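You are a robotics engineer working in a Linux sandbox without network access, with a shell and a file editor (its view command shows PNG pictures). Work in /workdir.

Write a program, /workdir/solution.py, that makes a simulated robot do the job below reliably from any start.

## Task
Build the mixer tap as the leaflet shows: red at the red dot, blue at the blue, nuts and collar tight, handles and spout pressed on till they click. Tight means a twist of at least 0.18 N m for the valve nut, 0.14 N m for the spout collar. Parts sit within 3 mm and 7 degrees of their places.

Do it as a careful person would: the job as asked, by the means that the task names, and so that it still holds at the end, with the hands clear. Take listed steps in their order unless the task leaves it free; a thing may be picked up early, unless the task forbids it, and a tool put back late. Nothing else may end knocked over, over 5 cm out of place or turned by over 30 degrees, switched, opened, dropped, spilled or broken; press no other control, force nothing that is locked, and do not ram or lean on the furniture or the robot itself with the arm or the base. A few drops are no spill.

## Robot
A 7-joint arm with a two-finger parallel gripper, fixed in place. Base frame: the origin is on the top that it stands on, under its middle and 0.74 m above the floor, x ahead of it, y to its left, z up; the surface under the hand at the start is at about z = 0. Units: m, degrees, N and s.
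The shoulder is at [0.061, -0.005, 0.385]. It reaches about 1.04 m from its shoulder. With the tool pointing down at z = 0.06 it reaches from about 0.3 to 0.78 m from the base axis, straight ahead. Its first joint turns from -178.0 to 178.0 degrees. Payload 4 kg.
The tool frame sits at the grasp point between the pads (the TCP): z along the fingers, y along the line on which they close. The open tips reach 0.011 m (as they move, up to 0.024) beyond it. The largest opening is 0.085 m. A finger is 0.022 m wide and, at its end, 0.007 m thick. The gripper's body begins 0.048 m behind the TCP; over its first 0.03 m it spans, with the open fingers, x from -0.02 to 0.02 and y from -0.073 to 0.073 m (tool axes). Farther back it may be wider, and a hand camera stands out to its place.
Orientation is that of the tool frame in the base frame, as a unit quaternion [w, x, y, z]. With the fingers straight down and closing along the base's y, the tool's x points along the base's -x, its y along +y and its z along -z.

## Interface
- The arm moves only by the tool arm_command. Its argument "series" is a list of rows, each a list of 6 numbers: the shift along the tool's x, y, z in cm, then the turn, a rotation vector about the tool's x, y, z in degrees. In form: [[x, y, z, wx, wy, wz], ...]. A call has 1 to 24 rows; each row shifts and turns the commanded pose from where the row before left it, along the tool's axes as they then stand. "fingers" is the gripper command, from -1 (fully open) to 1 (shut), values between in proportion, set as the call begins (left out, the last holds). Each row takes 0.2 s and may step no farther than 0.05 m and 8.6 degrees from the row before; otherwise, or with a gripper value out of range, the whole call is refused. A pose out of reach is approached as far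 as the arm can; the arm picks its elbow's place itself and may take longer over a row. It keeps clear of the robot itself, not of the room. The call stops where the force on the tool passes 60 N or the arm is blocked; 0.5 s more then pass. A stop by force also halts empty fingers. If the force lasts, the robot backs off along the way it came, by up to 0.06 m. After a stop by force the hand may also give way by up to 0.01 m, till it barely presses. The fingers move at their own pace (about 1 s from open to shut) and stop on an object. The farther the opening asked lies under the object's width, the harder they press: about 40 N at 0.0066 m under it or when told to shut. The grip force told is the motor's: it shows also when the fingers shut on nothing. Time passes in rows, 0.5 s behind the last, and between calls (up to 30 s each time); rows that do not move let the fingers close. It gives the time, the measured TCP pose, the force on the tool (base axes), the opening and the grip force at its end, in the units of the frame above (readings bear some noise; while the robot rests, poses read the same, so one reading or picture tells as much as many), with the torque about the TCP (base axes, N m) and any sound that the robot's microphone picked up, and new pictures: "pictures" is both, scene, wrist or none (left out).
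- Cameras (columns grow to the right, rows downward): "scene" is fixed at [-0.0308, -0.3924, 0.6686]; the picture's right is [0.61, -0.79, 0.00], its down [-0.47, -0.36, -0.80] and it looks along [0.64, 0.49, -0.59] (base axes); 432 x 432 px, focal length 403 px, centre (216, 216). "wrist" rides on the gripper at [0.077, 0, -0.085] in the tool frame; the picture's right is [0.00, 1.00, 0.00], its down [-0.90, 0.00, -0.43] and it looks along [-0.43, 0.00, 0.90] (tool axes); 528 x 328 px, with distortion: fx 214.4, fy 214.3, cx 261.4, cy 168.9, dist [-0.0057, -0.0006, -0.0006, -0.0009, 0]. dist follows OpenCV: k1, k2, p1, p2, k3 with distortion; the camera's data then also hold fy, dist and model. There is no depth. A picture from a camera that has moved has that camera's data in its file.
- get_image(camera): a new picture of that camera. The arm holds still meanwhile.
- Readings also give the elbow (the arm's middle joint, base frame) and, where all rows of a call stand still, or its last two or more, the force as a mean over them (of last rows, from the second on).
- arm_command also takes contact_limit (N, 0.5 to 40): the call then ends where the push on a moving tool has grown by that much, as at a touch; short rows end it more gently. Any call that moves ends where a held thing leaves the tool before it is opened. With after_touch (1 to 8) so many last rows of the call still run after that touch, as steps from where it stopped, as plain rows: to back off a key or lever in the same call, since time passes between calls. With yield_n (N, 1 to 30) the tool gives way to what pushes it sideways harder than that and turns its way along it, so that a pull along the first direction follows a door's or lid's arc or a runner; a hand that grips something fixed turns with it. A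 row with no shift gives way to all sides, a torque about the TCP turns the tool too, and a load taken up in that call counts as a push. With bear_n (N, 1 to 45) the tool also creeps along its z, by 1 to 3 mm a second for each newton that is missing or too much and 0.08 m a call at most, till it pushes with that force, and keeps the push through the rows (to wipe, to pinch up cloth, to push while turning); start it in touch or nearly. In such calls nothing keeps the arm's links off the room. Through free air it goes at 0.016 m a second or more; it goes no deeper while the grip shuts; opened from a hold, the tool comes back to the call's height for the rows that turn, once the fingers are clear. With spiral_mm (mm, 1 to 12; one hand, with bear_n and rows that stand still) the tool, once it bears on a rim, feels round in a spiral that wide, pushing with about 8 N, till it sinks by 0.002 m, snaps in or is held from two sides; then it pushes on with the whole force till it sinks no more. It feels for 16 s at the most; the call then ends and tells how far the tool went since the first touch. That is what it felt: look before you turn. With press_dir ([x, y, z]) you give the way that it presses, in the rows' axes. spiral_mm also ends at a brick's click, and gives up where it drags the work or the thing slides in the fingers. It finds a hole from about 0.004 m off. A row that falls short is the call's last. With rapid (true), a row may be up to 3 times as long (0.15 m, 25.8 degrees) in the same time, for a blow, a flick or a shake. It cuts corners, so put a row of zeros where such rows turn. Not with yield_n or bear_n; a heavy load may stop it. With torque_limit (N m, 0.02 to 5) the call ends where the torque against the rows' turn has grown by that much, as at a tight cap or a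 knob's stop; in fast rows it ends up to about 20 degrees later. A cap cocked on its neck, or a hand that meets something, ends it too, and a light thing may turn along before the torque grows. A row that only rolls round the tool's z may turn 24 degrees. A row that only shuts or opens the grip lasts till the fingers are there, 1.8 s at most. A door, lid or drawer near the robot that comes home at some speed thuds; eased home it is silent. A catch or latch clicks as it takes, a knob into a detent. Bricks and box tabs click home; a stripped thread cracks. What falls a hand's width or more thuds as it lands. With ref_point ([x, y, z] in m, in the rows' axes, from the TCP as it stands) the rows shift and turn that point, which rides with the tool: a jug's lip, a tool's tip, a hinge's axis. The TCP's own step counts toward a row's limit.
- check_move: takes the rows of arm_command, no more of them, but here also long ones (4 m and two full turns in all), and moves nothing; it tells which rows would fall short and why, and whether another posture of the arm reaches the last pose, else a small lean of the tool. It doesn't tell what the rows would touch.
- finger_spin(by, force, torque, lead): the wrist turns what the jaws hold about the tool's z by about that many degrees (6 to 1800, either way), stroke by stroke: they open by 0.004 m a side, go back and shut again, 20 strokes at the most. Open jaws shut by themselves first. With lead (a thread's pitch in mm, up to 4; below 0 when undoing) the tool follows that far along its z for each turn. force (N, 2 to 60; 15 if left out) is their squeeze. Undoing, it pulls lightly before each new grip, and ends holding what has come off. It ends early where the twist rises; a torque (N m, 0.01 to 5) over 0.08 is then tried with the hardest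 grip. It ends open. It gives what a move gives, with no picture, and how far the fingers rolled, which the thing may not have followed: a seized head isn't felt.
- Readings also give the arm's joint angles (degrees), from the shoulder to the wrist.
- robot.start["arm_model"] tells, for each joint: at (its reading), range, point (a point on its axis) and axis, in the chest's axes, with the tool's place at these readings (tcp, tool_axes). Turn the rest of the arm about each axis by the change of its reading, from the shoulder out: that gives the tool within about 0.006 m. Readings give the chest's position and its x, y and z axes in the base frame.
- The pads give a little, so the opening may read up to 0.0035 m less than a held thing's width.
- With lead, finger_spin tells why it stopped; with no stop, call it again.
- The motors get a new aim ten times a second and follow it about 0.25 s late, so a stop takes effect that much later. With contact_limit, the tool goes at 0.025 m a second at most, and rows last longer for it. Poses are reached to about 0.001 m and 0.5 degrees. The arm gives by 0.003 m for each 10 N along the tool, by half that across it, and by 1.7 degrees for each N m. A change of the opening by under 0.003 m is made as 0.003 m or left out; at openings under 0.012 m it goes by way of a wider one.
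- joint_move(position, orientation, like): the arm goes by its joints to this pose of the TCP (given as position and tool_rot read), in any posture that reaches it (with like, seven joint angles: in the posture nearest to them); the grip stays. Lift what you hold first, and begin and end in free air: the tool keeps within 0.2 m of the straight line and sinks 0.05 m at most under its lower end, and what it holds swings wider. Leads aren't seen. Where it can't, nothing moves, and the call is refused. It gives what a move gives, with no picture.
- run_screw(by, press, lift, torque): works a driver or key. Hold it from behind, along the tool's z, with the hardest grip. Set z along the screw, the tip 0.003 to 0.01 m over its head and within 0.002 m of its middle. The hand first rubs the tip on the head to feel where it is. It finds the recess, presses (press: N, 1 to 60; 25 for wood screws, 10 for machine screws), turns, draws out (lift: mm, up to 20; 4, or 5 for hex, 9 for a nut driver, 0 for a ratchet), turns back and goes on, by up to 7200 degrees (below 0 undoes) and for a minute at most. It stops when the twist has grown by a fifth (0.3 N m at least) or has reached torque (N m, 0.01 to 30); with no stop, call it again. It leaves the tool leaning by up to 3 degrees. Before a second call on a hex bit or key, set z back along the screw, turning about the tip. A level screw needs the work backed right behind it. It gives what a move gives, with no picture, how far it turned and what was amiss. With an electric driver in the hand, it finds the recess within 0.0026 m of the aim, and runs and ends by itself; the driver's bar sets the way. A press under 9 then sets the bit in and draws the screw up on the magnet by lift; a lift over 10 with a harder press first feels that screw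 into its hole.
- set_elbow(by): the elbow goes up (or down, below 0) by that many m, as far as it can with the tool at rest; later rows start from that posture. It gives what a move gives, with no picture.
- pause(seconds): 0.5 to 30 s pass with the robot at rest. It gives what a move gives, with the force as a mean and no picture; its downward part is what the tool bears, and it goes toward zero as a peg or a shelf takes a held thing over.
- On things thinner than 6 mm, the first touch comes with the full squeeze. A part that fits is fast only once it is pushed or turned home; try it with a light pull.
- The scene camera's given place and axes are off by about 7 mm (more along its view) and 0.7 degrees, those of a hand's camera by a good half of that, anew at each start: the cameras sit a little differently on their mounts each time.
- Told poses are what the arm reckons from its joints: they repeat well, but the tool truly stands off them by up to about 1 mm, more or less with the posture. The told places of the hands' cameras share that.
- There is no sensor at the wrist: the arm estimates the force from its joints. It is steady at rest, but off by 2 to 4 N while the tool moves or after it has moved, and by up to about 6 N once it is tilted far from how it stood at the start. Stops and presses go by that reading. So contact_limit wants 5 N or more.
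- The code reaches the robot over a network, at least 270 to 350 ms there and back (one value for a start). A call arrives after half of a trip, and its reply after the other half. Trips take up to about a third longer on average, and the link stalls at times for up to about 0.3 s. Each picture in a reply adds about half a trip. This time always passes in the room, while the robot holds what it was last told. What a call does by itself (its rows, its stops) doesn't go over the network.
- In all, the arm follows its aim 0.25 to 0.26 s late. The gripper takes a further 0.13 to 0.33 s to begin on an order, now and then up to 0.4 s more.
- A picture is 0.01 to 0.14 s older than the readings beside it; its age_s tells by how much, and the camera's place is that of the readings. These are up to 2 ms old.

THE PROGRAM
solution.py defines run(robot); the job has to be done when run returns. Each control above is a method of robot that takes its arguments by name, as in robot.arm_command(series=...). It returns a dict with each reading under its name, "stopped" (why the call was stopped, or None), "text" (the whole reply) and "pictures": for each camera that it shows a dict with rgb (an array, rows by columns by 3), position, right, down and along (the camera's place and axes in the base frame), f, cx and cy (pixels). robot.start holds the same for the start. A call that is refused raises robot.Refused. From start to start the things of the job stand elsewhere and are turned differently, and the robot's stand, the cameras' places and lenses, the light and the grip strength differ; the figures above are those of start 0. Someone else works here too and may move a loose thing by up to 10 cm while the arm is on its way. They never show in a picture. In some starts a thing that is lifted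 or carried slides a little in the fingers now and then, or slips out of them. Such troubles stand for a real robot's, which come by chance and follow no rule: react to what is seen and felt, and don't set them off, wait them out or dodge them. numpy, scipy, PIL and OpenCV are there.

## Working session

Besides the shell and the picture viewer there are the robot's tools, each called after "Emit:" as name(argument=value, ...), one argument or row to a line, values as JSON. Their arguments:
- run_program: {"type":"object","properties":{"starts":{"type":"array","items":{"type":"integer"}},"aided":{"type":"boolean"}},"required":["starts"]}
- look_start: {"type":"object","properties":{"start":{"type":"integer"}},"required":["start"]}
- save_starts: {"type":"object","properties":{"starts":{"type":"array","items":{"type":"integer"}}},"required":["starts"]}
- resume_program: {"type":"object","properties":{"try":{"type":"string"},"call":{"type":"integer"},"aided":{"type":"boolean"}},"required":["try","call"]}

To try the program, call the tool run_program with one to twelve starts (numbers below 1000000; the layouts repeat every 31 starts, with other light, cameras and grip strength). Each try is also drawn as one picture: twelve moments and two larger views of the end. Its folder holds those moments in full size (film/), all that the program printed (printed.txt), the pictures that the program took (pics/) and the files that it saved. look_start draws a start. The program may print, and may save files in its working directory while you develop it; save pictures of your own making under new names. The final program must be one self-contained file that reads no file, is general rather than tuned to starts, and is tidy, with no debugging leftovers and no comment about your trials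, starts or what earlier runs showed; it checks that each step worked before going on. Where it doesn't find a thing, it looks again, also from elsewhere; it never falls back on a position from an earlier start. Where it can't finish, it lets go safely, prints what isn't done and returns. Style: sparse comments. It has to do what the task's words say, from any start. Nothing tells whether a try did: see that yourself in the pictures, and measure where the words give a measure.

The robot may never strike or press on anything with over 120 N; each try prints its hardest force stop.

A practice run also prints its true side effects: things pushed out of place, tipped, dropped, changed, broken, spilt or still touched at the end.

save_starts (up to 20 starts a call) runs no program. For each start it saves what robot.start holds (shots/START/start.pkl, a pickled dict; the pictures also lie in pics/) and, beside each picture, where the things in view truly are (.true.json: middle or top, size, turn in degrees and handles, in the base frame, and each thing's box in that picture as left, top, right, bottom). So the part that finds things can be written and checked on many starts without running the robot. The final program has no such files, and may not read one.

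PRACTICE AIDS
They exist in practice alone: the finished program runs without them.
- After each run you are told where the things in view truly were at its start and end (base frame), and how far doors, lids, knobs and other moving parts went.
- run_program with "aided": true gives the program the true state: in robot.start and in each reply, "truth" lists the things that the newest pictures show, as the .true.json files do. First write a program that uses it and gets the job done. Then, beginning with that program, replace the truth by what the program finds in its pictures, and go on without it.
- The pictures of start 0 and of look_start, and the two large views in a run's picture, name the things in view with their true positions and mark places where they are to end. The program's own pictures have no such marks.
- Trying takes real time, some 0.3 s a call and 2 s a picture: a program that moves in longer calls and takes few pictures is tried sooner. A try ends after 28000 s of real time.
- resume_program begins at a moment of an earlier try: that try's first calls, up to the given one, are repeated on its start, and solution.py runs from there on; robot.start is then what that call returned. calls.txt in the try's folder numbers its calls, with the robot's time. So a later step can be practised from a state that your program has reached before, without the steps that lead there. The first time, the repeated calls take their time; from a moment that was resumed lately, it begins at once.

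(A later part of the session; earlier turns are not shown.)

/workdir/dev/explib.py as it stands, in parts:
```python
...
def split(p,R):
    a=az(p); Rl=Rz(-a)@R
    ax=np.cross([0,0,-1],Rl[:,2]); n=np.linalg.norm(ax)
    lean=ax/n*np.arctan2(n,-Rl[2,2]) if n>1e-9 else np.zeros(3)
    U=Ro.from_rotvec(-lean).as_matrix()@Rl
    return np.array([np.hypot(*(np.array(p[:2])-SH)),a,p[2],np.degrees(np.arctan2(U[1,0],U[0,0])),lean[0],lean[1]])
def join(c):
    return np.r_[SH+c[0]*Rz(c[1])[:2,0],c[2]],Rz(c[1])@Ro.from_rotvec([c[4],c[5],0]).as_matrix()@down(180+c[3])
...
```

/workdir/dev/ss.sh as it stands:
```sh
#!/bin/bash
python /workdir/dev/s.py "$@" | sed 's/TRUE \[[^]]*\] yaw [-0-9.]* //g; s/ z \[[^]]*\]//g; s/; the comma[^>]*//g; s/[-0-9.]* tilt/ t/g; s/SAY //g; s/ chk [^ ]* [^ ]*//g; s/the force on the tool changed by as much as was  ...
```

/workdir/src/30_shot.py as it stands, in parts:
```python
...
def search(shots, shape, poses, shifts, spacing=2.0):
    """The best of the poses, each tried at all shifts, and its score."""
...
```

Emit:
run_program(
  starts=[17,22,27,15],
  aided=true,
)

```text
start 17: the program ran to its end; ended at 784 s after 340 calls; force stops 0; side effects: none; picture: runs/024_start17/film.png
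truly, at the start (base frame, m): seat seal middle [0.323, -0.232, 0.007], turned 144.0 degrees; red cartridge middle [0.476, -0.201, 0.027], turned 96.0 degrees; valve shroud middle [0.286, 0.011, 0.014], turned -115.0 degrees; seat seal middle [0.593, -0.341, 0.007], turned 15.0 degrees; blue cartridge middle [0.219, -0.126, 0.027], turned 126.0 degrees; valve shroud middle [0.42, -0.269, 0.014], turned -82.0 degrees; spout bush middle [0.402, -0.091, 0.014], turned -69.0 degrees; valve nut middle [0.295, -0.106, 0.007], turned -90.0 degrees; red tap handle middle [0.351, 0.065, 0.014], turned 101.0 degrees; valve nut middle [0.646, -0.304, 0.007], turned -168.0 degrees; blue tap handle middle [0.715, -0.195, 0.014], turned -55.0 degrees; spout collar middle [0.524, 0.005, 0.007], turned -25.0 degrees; swan spout middle [0.576, -0.019, 0.089], turned -115.0 degrees
truly, at the end (base frame, m): red cartridge middle [0.387, -0.062, 0.018], turned -36.0 degrees; valve shroud middle [0.286, 0.011, 0.014], turned -115.0 degrees; blue cartridge middle [0.219, -0.126, 0.027], turned 126.0 degrees; valve shroud middle [0.42, -0.269, 0.014], turned -82.0 degrees; spout bush middle [0.564, -0.333, 0.011], turned -140.0 degrees; valve nut middle [0.295, -0.106, 0.007], turned -90.0 degrees; red tap handle middle [0.351, 0.065, 0.014], turned 101.0 degrees; valve nut middle [0.646, -0.304, 0.007], turned -168.0 degrees; blue tap handle middle [0.715, -0.195, 0.014], turned -55.0 degrees; spout collar middle [0.524, 0.005, 0.007], turned -25.0 degrees; swan spout middle [0.576, -0.019, 0.089], turned -115.0 degrees
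Trying the red cartridge again: no free way for the hand.
Trying the red cartridge again: stopped in row 13: the held thing left the tool; the commanded pose is now the measured one.
Trying the red cartridge again: no red cartridge is to be seen.
red cartridge no red cartridge is to be seen

start 22: the program ran to its end; ended at 1959 s after 937 calls; force stops 0; side effects: none; picture: runs/024_start22/film.png
truly, at the start (base frame, m): seat seal middle [0.527, 0.288, 0.007], turned 13.0 degrees; red cartridge middle [0.912, 0.235, 0.027], turned 19.0 degrees; valve shroud middle [0.21, 0.277, 0.014], turned -22.0 degrees; seat seal middle [0.478, 0.309, 0.007], turned 169.0 degrees; blue cartridge middle [0.499, 0.135, 0.027], turned 123.0 degrees; valve shroud middle [0.729, 0.048, 0.014], turned -43.0 degrees; spout bush middle [0.52, 0.077, 0.014], turned -70.0 degrees; valve nut middle [0.26, 0.038, 0.007], turned -118.0 degrees; red tap handle middle [0.351, 0.244, 0.014], turned -94.0 degrees; valve nut middle [0.824, 0.258, 0.007], turned -14.0 degrees; blue tap handle middle [0.748, 0.205, 0.014], turned -84.0 degrees; spout collar middle [0.621, 0.338, 0.007], turned 12.0 degrees; swan spout middle [0.678, 0.35, 0.089], turned -78.0 degrees
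truly, at the end (base frame, m): red cartridge middle [0.485, 0.23, 0.081], turned -17.0 degrees; valve shroud middle [0.21, 0.277, 0.014], turned -22.0 degrees; blue cartridge middle [0.636, 0.23, 0.081], turned 119.0 degrees; valve shroud middle [0.729, 0.048, 0.014], turned -43.0 degrees; spout bush middle [0.56, 0.229, 0.061], turned -176.0 degrees; valve nut middle [0.635, 0.23, 0.071], turned 56.0 degrees; red tap handle middle [0.351, 0.244, 0.014], turned -94.0 degrees; valve nut middle [0.485, 0.23, 0.071], turned 128.0 degrees; blue tap handle middle [0.748, 0.205, 0.014], turned -84.0 degrees; spout collar middle [0.621, 0.338, 0.007], turned 12.0 degrees; swan spout middle [0.678, 0.35, 0.089], turned -78.0 degrees; spout block middle [0.724, 0.359, 0.024], turned 12.0 degrees; leaflet middle [0.582, 0.542, 0.133], turned -7.0 degrees
Trying the blue cartridge again: no blue cartridge is to be seen.
Trying the blue cartridge again: the fingers did not get the blue cartridge.
Trying the nut again: the nut does not find its seat.
Trying the collar again: out of reach.
Trying the collar again: out of reach.
Trying the collar again: out of reach.
collar out of reach

start 27: the program ran to its end; ended at 2173 s after 1063 calls; force stops 0; side effects: none; picture: runs/024_start27/film.png
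truly, at the start (base frame, m): seat seal middle [0.227, 0.314, 0.007], turned -174.0 degrees; red cartridge middle [0.701, 0.336, 0.027], turned 159.0 degrees; valve shroud middle [0.317, 0.388, 0.014], turned -81.0 degrees; seat seal middle [0.793, 0.231, 0.007], turned 117.0 degrees; blue cartridge middle [0.335, 0.097, 0.027], turned -39.0 degrees; valve shroud middle [0.602, 0.059, 0.014], turned 19.0 degrees; spout bush middle [0.332, 0.159, 0.014], turned 63.0 degrees; valve nut middle [0.164, 0.074, 0.007], turned -149.0 degrees; red tap handle middle [0.19, 0.231, 0.014], turned -126.0 degrees; valve nut middle [0.676, 0.263, 0.007], turned -166.0 degrees; blue tap handle middle [0.696, 0.396, 0.014], turned 96.0 degrees; spout collar middle [0.32, 0.317, 0.007], turned -75.0 degrees; swan spout middle [0.522, 0.323, 0.089], turned -71.0 degrees; spout block middle [0.567, 0.338, 0.024], turned 19.0 degrees
truly, at the end (base frame, m): red cartridge middle [0.386, 0.23, 0.081], turned -10.0 degrees; valve shroud middle [0.317, 0.388, 0.014], turned -81.0 degrees; blue cartridge middle [0.536, 0.23, 0.081], turned 104.0 degrees; valve shroud middle [0.541, 0.108, 0.022], turned 60.0 degrees; spout bush middle [0.46, 0.229, 0.061], turned -16.0 degrees; valve nut middle [0.535, 0.23, 0.071], turned -130.0 degrees; red tap handle middle [0.19, 0.231, 0.014], turned -126.0 degrees; valve nut middle [0.385, 0.23, 0.071], turned -167.0 degrees; blue tap handle middle [0.696, 0.396, 0.014], turned 96.0 degrees; spout collar middle [0.46, 0.23, 0.071], turned 78.0 degrees; swan spout middle [0.523, 0.355, 0.089], turned -112.0 degrees; spout block middle [0.566, 0.337, 0.024], turned 17.0 degrees; leaflet middle [0.576, 0.544, 0.133], turned 1.0 degrees
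Trying the blue cartridge again: stopped in row 4: the held thing left the tool; the commanded pose is now the measured one.
Trying the shroud again: the shroud is not where it was.
Trying the shroud again: the shroud is not where it was.
Trying the shroud again: the shroud is not where it was.
shroud out of reach

start 15: the program crashed; ended at 557 s after 266 calls; force stops 0; side effects: cartridge red is still touched; picture: runs/024_start15/film.png
truly, at the start (base frame, m): seat seal middle [0.586, 0.244, 0.007], turned 158.0 degrees; red cartridge middle [0.327, 0.203, 0.027], turned 176.0 degrees; valve shroud middle [0.708, 0.296, 0.014], turned -130.0 degrees; seat seal middle [0.316, -0.042, 0.007], turned -129.0 degrees; blue cartridge middle [0.648, 0.186, 0.027], turned -147.0 degrees; valve shroud middle [0.254, 0.03, 0.014], turned 74.0 degrees; spout bush middle [0.814, 0.129, 0.014], turned 147.0 degrees; valve nut middle [0.646, 0.26, 0.007], turned 67.0 degrees; red tap handle middle [0.635, 0.053, 0.014], turned 96.0 degrees; valve nut middle [0.206, -0.231, 0.007], turned -117.0 degrees; blue tap handle middle [0.318, -0.157, 0.014], turned 85.0 degrees; spout collar middle [0.57, -0.007, 0.007], turned -129.0 degrees; swan spout middle [0.534, -0.052, 0.089], turned 141.0 degrees
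truly, at the end (base frame, m): seat seal middle [0.527, 0.131, 0.047], turned -166.0 degrees; red cartridge middle [0.526, 0.13, 0.111], turned 26.0 degrees; valve shroud middle [0.708, 0.296, 0.014], turned -130.0 degrees; blue cartridge middle [0.648, 0.186, 0.027], turned -147.0 degrees; valve shroud middle [0.254, 0.03, 0.014], turned 74.0 degrees; spout bush middle [0.814, 0.129, 0.014], turned 147.0 degrees; valve nut middle [0.646, 0.26, 0.007], turned 67.0 degrees; red tap handle middle [0.635, 0.053, 0.014], turned 96.0 degrees; valve nut middle [0.206, -0.231, 0.007], turned -117.0 degrees; blue tap handle middle [0.318, -0.157, 0.014], turned 85.0 degrees; spout collar middle [0.57, -0.007, 0.007], turned -129.0 degrees; swan spout middle [0.534, -0.052, 0.089], turned 141.0 degrees; spout block middle [0.505, -0.089, 0.024], turned -129.0 degrees; leaflet middle [0.697, -0.169, 0.133], turned -135.0 degrees
Trying the red cartridge again: the red cartridge does not sit right.
Traceback (most recent call last):
  File "solution.py", line 1724, in run
    try: _run(_Log(robot))
         ~~~~^^^^^^^^^^^^^
  File "solution.py", line 1681, in run
    f.complete(step,4)
    ~~~~~~~~~~^^^^^^^^
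  File "solution.py", line 1625, in complete
    self.empty_hand()
    ~~~~~~~~~~~~~~~^^
  File "solution.py", line 1616, in empty_hand
    self.put_away()
    ~~~~~~~~~~~~~^^
  File "solution.py", line 1413, in put_away
    self.set_down()
    ~~~~~~~~~~~~~^^
  File "solution.py", line 1266, in set_down
    corners = self.plan(self.layings(), part.kind.opening, self.table.points(part))
  File "solution.py", line 1147, in plan
    for cost, tool in options:
                      ^^^^^^^
  File "solution.py", line 1255, in layings
    for tilt, side, yaw in lattice([0, 10, kind.falls[0][0], self.held.pose.tilt], [-1, 1], span(0, 345, 15)):
                                                             ^^^^^^^^^^^^^^^^^^^
AttributeError: 'NoneType' object has no attribute 'tilt'
```

```bash
cd /workdir && bash dev/ss.sh 024_start17 024_start22 024_start27 024_start15
```

```text
== 024_start17
seal: T plan3.7/7.7 <dropped False t 27> <close 0 41] yaw  t 0> <close 0 w  t 23> plan8.2/4.2 T T hold(0.18,0.30@0) L0.8
seal: T plan4.2/5.8 <dropped False t 45> <close 0 yaw  t 45> <get at> T plan7.8/3.8 T T hold(0.22,0.27@0) L-0.2
red cart: T plan5.4/4.2 <dropped True t 90> <close 90 yaw  t 90> <get at> <no free way for the hand> <close 90 yaw  t 90> <get at> plan5.8/4.1 T <stopped in row 13: the held thing left the tool> <no red cartridge is to be seen> <no red cartridge is to be seen> <cpu 320>
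== 024_start22
seal: plan6.8/4.1 T plan4.7/5.2 <dropped True t 0> <close 0 9] yaw  t 0> <close 0 56] yaw  t 0> T hold(0.26,0.33@0) L0.5
seal: T <dropped True t 0> <close 0 yaw  t 0> plan4.0/6.4 T hold(0.24,0.37@0) L0.3
red cart: plan3.6 T plan6.4/6.9 <dropped False t 0> <close 0 1] yaw  t 0> T L-0.1
blue car: T plan9.6/1.8 <dropped True t 124> <no blue cartridge is to be seen> <close 90   t 124> plan9.4/2.5 T <the fingers did not get the blue cartridge> <close 90 aw  t 90> plan15.7 T plan10.2 plan9.6 T T L-0.2
nut: T <dropped False t 26> <close 0 w  t 26> T hold(0.15,0.23@0) L3.3 L3.1 L2.5 L1.4ssssss(.24)s(.38)s(.33)
nut: T plan4.2/5.5 <dropped True t 38> <close 0 yaw  t 38> T hold(0.26,0.35@0) L29.0 L19.9 L19.0 L17.8 L21.4 L17.0 L13.5 L13.5 L12.9 L13.2 L12.8 L12.8 L12.4 L12.1 L7.5 L9.8 <the nut does not find its seat> <close 0 7] yaw  t 0> T L0.9sssssssss(.65)s(.42)
bush: T plan3.6/5.6 <dropped True t 90> <close 90 aw  t 90> plan16.2 T plan10.2 plan10.8 T plan3.3 T L-0.4
collar: <swing -60.0 0.072 0.000 0.000> <close 0 38] yaw  t 0> <swing -60.0 0.072 0.000 0.000> <out of reach> <close 0 38] yaw  t 0> <swing -60.0 0.073 0.000 0.000> <out of reach> <close 0 38] yaw  t 0> <swing -60.0 0.072 0.000 0.000> <out of reach> <close 0 38] yaw  t 0> <swing -60.0 0.072 0.000 0.000> <out of reach> <cpu 443>
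== 024_start27
seal: T <dropped False t 0> <close 0 ] yaw  t 0> plan7.3/5.2 T T hold(0.15,0.27@0) L0.2
seal: <close 0 24] yaw  t 0> T hold(0.19,0.26@0) L-0.6
red cart: T plan5.4/6.3 <dropped True t 90> <close 90 aw  t 90> <get at> T plan5.8 T T L-0.8
blue car: T plan5.8/3.1 <dropped True t 90> <close 90 w  t 90> plan19.1/6.0 T plan11.8 plan6.5 T <stopped in row 4: the held thing left the tool> <close 90 yaw  t 90> plan7.5/8.7 T T L-0.7
nut: T plan3.6/5.7 <dropped False t 0> <close 0 2] yaw  t 0> T L0.4ss(.02)ss(.15)sss(.30)s(.34)
nut: plan3.4 T plan4.4/4.8 <dropped True t 0> <close 0  yaw  t 0> <swing -40.0 0.015 0.000 0.000> T plan3.3/5.0 T L0.4ssssss(.04)s(-.00)sss(.46)s(.22)s(.51)s(.47)
bush: T plan5.2/3.8 <dropped False t 90> <close 90 yaw  t 90> plan22.7/2.1 T plan10.2 plan9.9/12.5 T T L-0.4
collar: T plan3.9/5.9 <dropped False t 0> <close 0 5] yaw  t 0> plan5.1/8.3 T L0.8ssssss(.41)s(.34)
shroud: T <dropped False t 20> <close 0 8] yaw  t 0> <close 180 yaw  t 20> plan8.2 T plan11.9 plan8.2/6.6 <the shroud is not where it was> <close 0> <close 180> plan7.6 T plan11.8 plan8.0/8.4 <the shroud is not where it was> <close 0 8] yaw  t 0> <close 90 yaw  t 90> plan8.3/5.7 <the shroud is not where it was> <out of reach> <cpu 393>
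== 024_start15
seal: T plan3.1/7.3 <dropped False t 32> <close 0 4] yaw  t 0> <close 0 w  t 32> plan8.0/4.1 T T L0.0
seal: T <dropped False t 14> <close 0 aw  t 14> plan7.6/4.4 T T hold(0.26,0.39@0) L-0.5
red cart: T plan3.1/12.1 <dropped False t 90> <close 90 aw  t 90> plan5.2/7.7 T T L-0.4 <after release the red cartridge does not sit right> <the red cartridge does not sit right> <Traceback (most recent call last):> <cpu 124>
```

```bash
cd /workdir && grep -n -B3 -A14 -m1 "^check red" runs/024_start15/notes.txt | cut -c1-200; echo; grep -h "^check" runs/0{17,18,23,24}_*/notes.txt | awk '{for(i=1;i<=NF;i++) if($i=="dz") print $(i-1), $(i+1), $(i+2)}' | sort -k1,1 -k2,2n | awk '{a[$1]=a[$1]" "$2":"substr($3,2,3)} END{for(k in a) print k, a[k]}'; echo; grep -A14 -m2 "SAY swing" runs/024_start22/notes.txt | tail -15 | cut -c1-260
```

```text
372-  #253 arm_c series=1 fingers=0.482 535.2 [0.5263,0.1295,0.1117] [0.3,-0.4,1.8] 0.0223 0.0 tz -0.14 j[13,46,-4,99,5,36,-5] 
373-  #254 arm_c series=2 536.5 [0.5265,0.1301,0.1471] [-0.9,-0.7,-0.4] 0.0223 0.0 tz -0.27 j[12,42,-5,98,5,40,-5] 
374-  #255 get_i camera=wrist  
375:check red cartridge dz 3.1 0.59/0.0 TRUE [0.526, 0.13] yaw 26.0 tilt 0 z [0.054, 0.108]
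376-  #256 arm_c series=12 540.3 [0.5262,0.1307,0.1575] [-0.2,-0.8,2.4] 0.0223 0.2 tz -0.22 j[-2,45,-29,97,29,46,66] 
377-  #257 get_i camera=wrist  
378-check red cartridge dz 3.4 0.53/0.0 TRUE [0.526, 0.13] yaw 26.0 tilt 0 z [0.054, 0.108]
379-  #258 arm_c series=7 543.1 [0.5265,0.1315,0.1582] [0.0,-0.8,0.7] 0.0223 0.1 tz -0.08 j[5,43,-17,97,17,43,30] 
380-  #259 get_i camera=wrist  
381-check red cartridge dz 3.0 0.55/0.0 TRUE [0.526, 0.13] yaw 26.0 tilt 0 z [0.054, 0.108]
382-TROUBLE after release the red cartridge does not sit right
383-  #260 arm_c series=7 fingers=0.482 546.2 [0.527,0.1298,0.1523] [-0.3,0.0,0.1] 0.0223 0.1 tz -0.15 j[12,42,-5,97,5,41,-4] 
384-  #261 arm_c series=13 contact=8 549.6 [0.5266,0.13,0.1147] [-1.4,-0.7,1.7] 0.0223 0.1 tz -0.09 j[13,46,-4,98,5,36,-5] 
385-  #262 arm_c series=1 fingers=1.0 551.5 [0.5265,0.13,0.1148] [-1.4,-0.7,1.8] 0.0077 47.2 tz -0.09 j[13,46,-4,98,5,36,-5] 
386-  #263 arm_c series=10 contact=40 554.3 [0.5263,0.13,0.1445] [-1.1,-0.8,0.3] 0.0077 46.9 tz -0.22 j[12,43,-5,98,5,40,-4] 
387-TROUBLE the red cartridge does not sit right
388-  #264 get_i camera=wrist  
389-  #265 get_i camera=scene  

shroud  -3.8:.26 -2.0:.34 -1.2:.33 -1.0:.37 -0.8:.48 -0.3:.36 -0.2:.34 -0.1:.41 0.6:.39 0.9:.44 1.0:.27 1.6:.36
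nut  -1.6:.74 -1.5:.76 -1.3:.76 -1.3:.77 -1.2:.64 -1.2:.76 -0.8:.73 -0.7:.71 -0.5:.76 -0.3:.73 -0.2:.68 -0.2:.72 -0.1:.66 0.2:.7 0.3:.63 0.6:.67 0.6:.69 0.6:.70 0.8:.72
cartridge  -2.0:.56 -1.7:.57 -1.5:.58 -1.3:.52 -1.2:.62 -1.2:.68 -1.1:.58 -1.1:.64 -1.1:.66 -1.1:.7 -1.0:.63 -1.0:.64 -1.0:.66 -0.7:.48 -0.5:.57 -0.4:.64 -0.4:.66 -0.2:.58 0.2:.68 0.4:.62 3.0:.55 3.1:.59 3.4:.53
bush  -1.0:.63 -0.3:.66 -0.3:.69 -0.1:.69 0.1:.70 0.2:.71 0.8:.64 1.2:.64 1.8:.71
spout  -8.4:.77 -2.0:.47 -1.7:.72 -1.5:.55
handle  -0.2:.67 0.1:.67 0.1:.71 0.2:.64 0.3:.77 0.6:.67 0.7:.68 1.1:.71 1.2:.61 1.5:.63 1.7:.67 2.0:.62
collar  -2.1:.67 -1.2:.56 -0.3:.58 -0.3:.61 -0.1:.61 0.3:.58 0.6:.7

SAY swing -60.0 0.072 0.000 0.000
  #835 check series=11  every row is in reach
plan cost 2.8 gap 14.0 [  0.7503  28.5067   0.1281 -17.1588  -4.4253 -14.3324] [0.   0.   0.06]
  #836 arm_c series=2 1739.8 [0.62,0.339,0.2133] [-0.1,0.9,0.2] 0.0506 0.0 tz 0.12 j[33,57,6,49,-5,74,-18] 
  #837 arm_c series=13 fingers=0.012 1744.0 [0.7138,0.3553,0.2215] [1.1,0.3,-1.4] 0.0422 0.0 tz 0.17 j[22,78,-12,2,-2,95,73] out of reach, approached as far as the arm can: row 13 (row 13: joint 4 at its end (1 is at the shoulder); short by 0.006 m and 4.0 deg
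TROUBLE out of reach
  #838 get_i camera=wrist  
  #839 get_i camera=scene  
  #840 arm_c series=24 fingers=-1.0 1751.8 [0.31,0.231,0.3102] [0.9,1.5,-0.7] 0.0851 0.1 tz 0.0 j[69,12,31,114,-7,56,-124] 
  #841 get_i camera=wrist  
  #842 arm_c series=5 fingers=-1.0 1754.9 [0.3208,0.0743,0.3115] [1.1,1.1,-1.6] 0.0851 0.0 tz -0.05 j[53,2,39,125,-1,54,-103] 
  #843 get_i camera=wrist  
  #844 arm_c series=7 fingers=-1.0 1758.5 [0.5597,0.069,0.31] [0.0,0.8,-1.9] 0.0851 0.0 tz 0.01 j[31,34,39,84,-22,70,-79] 
  #845 get_i camera=wrist  
  #846 arm_c series=5 fingers=-1.0 1760.9 [0.7265,0.0621,0.3094] [0.4,1.6,-1.1] 0.0851 0.0 tz 0.02 j[13,59,35,31,-29,94,-86] 
```

```bash
cd /workdir && python - <<'E'
import glob,re,collections
D=collections.defaultdict(list)
for f in sorted(glob.glob('/workdir/runs/0[12]*/notes.txt')):
    k=None
    for l in open(f):
        if l.startswith('STEP'): k=l.split()[-2]
        m=re.search(r'^hold .*\] (\S+) best (\S+) at',l)
        if m and k: D[k].append((float(m[1]),float(m[2])))
for k,v in D.items(): print(k,len(v),' '.join('%d/%d'%(a*100,b*100) if a<b else '%d'%(a*100) for a,b in sorted(v)[:16]))
E
grep -B4 -A1 "out of reach" runs/024_start27/notes.txt | tail -8 | cut -c1-330
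```

```text
seal 41 15/27 17/30 18/30 19/26 19/32 19/34 20 21 21/30 21/35 22/27 22/28 22/33 24 24/37 25
cartridge 31 26/39 40 40 41 42 43 43 43 43 44 44 44/45 44/46 45 45 46
nut 24 15/23 26/35 51 53 57 60 61 61 64 65 67 67 69 71 71 72
bush 11 44 46 62 62 64 67 67 68 69 71 73
collar 9 43 46/47 47 48 48 49 54 56 59
shroud 18 22/39 23/61 39/47 47 48 49/52 51 56 56 57 57 57 59 61 65 66
handle 16 55 65 68 74 75 75 75 76 77 77 77 77 78 78 78 81
spout 6 -3/4 36 37 37 38/39 41/67
--
  #1055 arm_c series=5 fingers=-1.0 2160.2 [0.6928,0.2219,0.3108] [-2.2,-1.5,-1.2] 0.0853 0.1 tz -0.04 j[12,61,-35,30,-150,-94,62] 
  #1056 get_i camera=wrist  
  #1057 arm_c series=7 fingers=-1.0 2163.8 [0.4583,0.2699,0.3107] [-1.7,-1.0,-1.8] 0.0853 0.0 tz -0.11 j[8,35,-43,86,-155,-69,35] 
  #1058 get_i camera=wrist  
  #1059 arm_c series=23 fingers=-1.0 2170.1 [0.4582,0.1904,0.3099] [-2.4,-1.8,-1.7] 0.0853 0.0 tz -0.33 j[-10,79,-119,94,-104,-118,175] out of reach, approached as far as the arm can: row 23 (row 23: joint 6, 7 at its end (1 is at the shoulder); short by 0.002 m and 4.0 degrees)
TROUBLE out of reach
  #1060 get_i camera=wrist  
```

```bash
cd /workdir && awk '/#1015 /{p=1} p' runs/024_start27/notes.txt | grep -v "get_i\|^found" | head -32 | cut -c1-200; grep -h "joint\|set_e" runs/024_start*/notes.txt | grep -v "at its end" | cut -c1-200 | head -12
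```

```text
  #1015 arm_c series=5 fingers=-1.0 2075.7 [0.4587,0.069,0.31] [-3.2,0.2,-1.5] 0.0853 0.0 tz -0.21 j[32,20,29,103,-11,60,-88] 
  #1017 arm_c series=7 fingers=-1.0 2078.7 [0.7088,0.0689,0.3102] [-1.6,-1.1,-2.2] 0.0853 0.1 tz -0.19 j[14,54,26,39,-21,89,-88] 
  #1019 arm_c series=5 fingers=-1.0 2081.3 [0.6918,0.2233,0.31] [-2.4,0.0,-1.3] 0.0853 0.0 tz -0.21 j[25,58,25,31,-21,93,-103] 
  #1021 arm_c series=7 fingers=-1.0 2084.9 [0.4599,0.2677,0.3093] [-1.4,-1.3,-1.6] 0.0853 0.2 tz -0.16 j[52,29,29,89,-15,66,-110] 
  #1023 arm_c series=23 fingers=-1.0 2091.2 [0.459,0.1894,0.3095] [-1.5,-0.1,-2.6] 0.0853 0.0 tz -0.04 j[17,24,-12,95,6,61,60] 
  #1025 arm_c series=6 fingers=-1.0 2094.0 [0.6919,0.2223,0.3101] [-2.0,-0.3,-1.2] 0.0853 0.1 tz -0.24 j[17,58,-10,30,8,92,68] 
  #1027 arm_c series=4 fingers=-1.0 2097.0 [0.6347,0.3432,0.3119] [-3.1,-1.2,-1.9] 0.0853 0.1 tz -0.22 j[28,58,-9,30,8,92,57] 
  #1029 arm_c series=5 fingers=-1.0 2099.6 [0.4583,0.3886,0.3099] [-2.8,-0.5,-1.0] 0.0853 0.0 tz -0.28 j[38,39,-11,70,8,72,41] 
  #1031 arm_c series=7 fingers=-1.0 2103.2 [0.2086,0.3904,0.3106] [-2.2,-0.2,-2.2] 0.0853 0.1 tz -0.19 j[57,21,-16,100,7,60,14] 
  #1033 arm_c series=5 fingers=-1.0 2105.7 [0.2094,0.2285,0.3098] [-1.9,-1.5,-1.5] 0.0853 0.1 tz -0.22 j[42,3,-15,124,1,53,32] 
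leaflet [0.5747 0.4468 0.    ] 0.8392038050308318
block [0.5646 0.3371 0.    ] 0.43121321940733326
spout [0.5644 0.3369 0.006 ] 155.91541723864802 0.3936274485499518
  #1035 check series=9  every row is in reach
plan cost 1.2 gap 14.0 [ 0.464  56.6316  0.12    3.3684  0.     -0.    ] [0.   0.   0.06]
  #1036 arm_c series=7 fingers=-0.176 2126.2 [0.314,0.3882,0.1186] [-2.5,-1.2,-2.3] 0.0505 0.1 tz -0.11 j[55,44,-3,102,3,34,1] 
SAY close 0 8] yaw -81.0 tilt 0 z [0.0, 0.027]
  #1038 check series=13  every row is in reach
plan cost 1.2 gap 14.0 [ 0.4923 12.3345  0.12   -2.3345  0.     -0.    ] [0.   0.   0.06]
  #1039 arm_c series=9 fingers=-0.176 2131.7 [0.54,0.1042,0.1203] [-2.3,-0.3,-1.8] 0.0505 0.1 tz -0.13 j[16,46,7,97,-8,38,5] 
SAY close 90 yaw 60.0 tilt 90 z [-0.009, 0.053]
  #1041 check series=11  every row is in reach
plan cost 8.3 gap 5.7 [  0.4867  13.821    0.0352 -47.7424 -25.9045 -23.5363] [0.   0.   0.06]
  #1042 arm_c series=8 fingers=-0.365 2137.4 [0.5328,0.1164,0.0952] [-3.5,-0.5,-0.4] 0.0583 0.0 tz 0.17 j[62,57,41,119,-28,0,-46] 
sight shroud [0.547  0.0943 0.022 ] [-5.4503 -8.6312  0.    ] 149 0.28 TRUE [0.541, 0.108] yaw 60.0 tilt 90 z [-0.009, 0.053]
TROUBLE the shroud is not where it was
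  #1046 set_e by=0.3 2144.7 [0.5321,0.1174,0.0951] [-2.5,-1.0,-2.0] 0.0583 0.2 tz 0.04 j[52,52,27,119,-88,-12,18] out of reach, approached as far as the arm can: row 1
  #1047 arm_c series=11 fingers=-1.0 2148.8 [0.2101,0.2305,0.3108] [-0.5,-1.1,-1.5] 0.0853 0.0 tz -0.02 j[14,5,-45,122,-175,-54,28] 
  #1049 arm_c series=5 fingers=-1.0 2151.3 [0.3043,0.1122,0.3092] [-1.5,-0.4,-1.1] 0.0853 0.0 tz -0.27 j[-20,5,-47,123,-176,-54,60] 
  #1051 arm_c series=5 fingers=-1.0 2153.9 [0.4595,0.0675,0.3095] [-2.7,-1.4,-1.2] 0.0853 0.1 tz -0.16 j[-20,24,-41,102,-162,-61,63] 
  #1053 arm_c series=7 fingers=-1.0 2156.9 [0.7086,0.0707,0.3097] [-1.9,-0.9,-1.8] 0.0853 0.1 tz 0.0 j[-3,57,-34,38,-152,-90,73] 
  #1055 arm_c series=5 fingers=-1.0 2160.2 [0.6928,0.2219,0.3108] [-2.2,-1.5,-1.2] 0.0853 0.1 tz -0.04 j[12,61,-35,30,-150,-94,62] 
  #55 set_e by=0.3 114.5 [0.4368,0.1529,0.092] [1.1,1.0,0.5] 0.0329 0.1 tz -0.17 j[63,63,8,108,58,53,-166] out of reach, approached as far as the arm can: row 1
  #100 set_e by=0.3 218.6 [0.4487,0.3561,0.0907] [-0.3,1.9,-0.2] 0.0329 0.0 tz -0.11 j[78,71,18,75,36,66,-138] out of reach, approached as far as the arm can: row 1
  #170 set_e by=0.3 362.9 [0.5366,0.2747,0.0911] [1.3,0.5,0.2] 0.0329 0.0 tz -0.02 j[60,73,10,67,41,73,-138] out of reach, approached as far as the arm can: row 1
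  #199 set_e by=0.3 415.1 [0.3543,0.0221,0.1102] [0.5,-1.1,2.6] 0.0223 0.1 tz 0.03 j[-67,65,-29,128,-43,28,165] out of reach, approached as far as the arm can: row 1
  #55 set_e by=0.3 109.5 [0.3585,-0.074,0.0922] [0.7,1.5,1.9] 0.0333 0.0 tz -0.03 j[-91,73,-35,131,-53,16,173] out of reach, approached as far as the arm can: row 1
  #101 set_e by=0.3 222.1 [0.5657,-0.2752,0.0905] [-0.7,1.2,2.6] 0.0335 0.0 tz 0.06 j[-56,76,-8,61,-43,76,136] out of reach, approached as far as the arm can: row 1
  #158 set_e by=0.3 343.0 [0.5285,-0.2066,0.1205] [-0.6,0.0,-0.9] 0.0504 0.0 tz -0.06 j[-13,48,18,93,-20,42,21] out of reach, approached as far as the arm can: row 1
  #185 set_e by=0.3 397.9 [0.5665,-0.35,0.0916] [1.6,-3.2,-2.8] 0.0333 0.0 tz -0.26 j[-6,75,18,58,32,68,-124] out of reach, approached as far as the arm can: row 1
  #215 set_e by=0.3 447.0 [0.3826,-0.0639,0.123] [0.3,0.7,2.0] 0.0216 0.1 tz -0.07 j[-64,58,-13,121,-53,46,-10] out of reach, approached as far as the arm can: row 1
  #284 set_e by=0.3 623.4 [0.5196,-0.2922,0.1008] [-0.2,0.1,-2.3] 0.0185 0.1 tz 0.08 j[-25,62,16,65,-13,70,11] out of reach, approached as far as the arm can: row 1
  #57 set_e by=0.3 120.4 [0.5928,0.1757,0.101] [1.5,0.1,0.2] 0.0326 0.0 tz 0.27 j[-12,67,-6,82,-58,61,144] out of reach, approached as far as the arm can: row 1
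  #89 set_e by=0.3 197.5 [0.5889,0.1559,0.12] [0.9,-0.1,-0.3] 0.0506 0.1 tz -0.05 j[24,51,14,84,-15,47,15] out of reach, approached as far as the arm can: row 1
```

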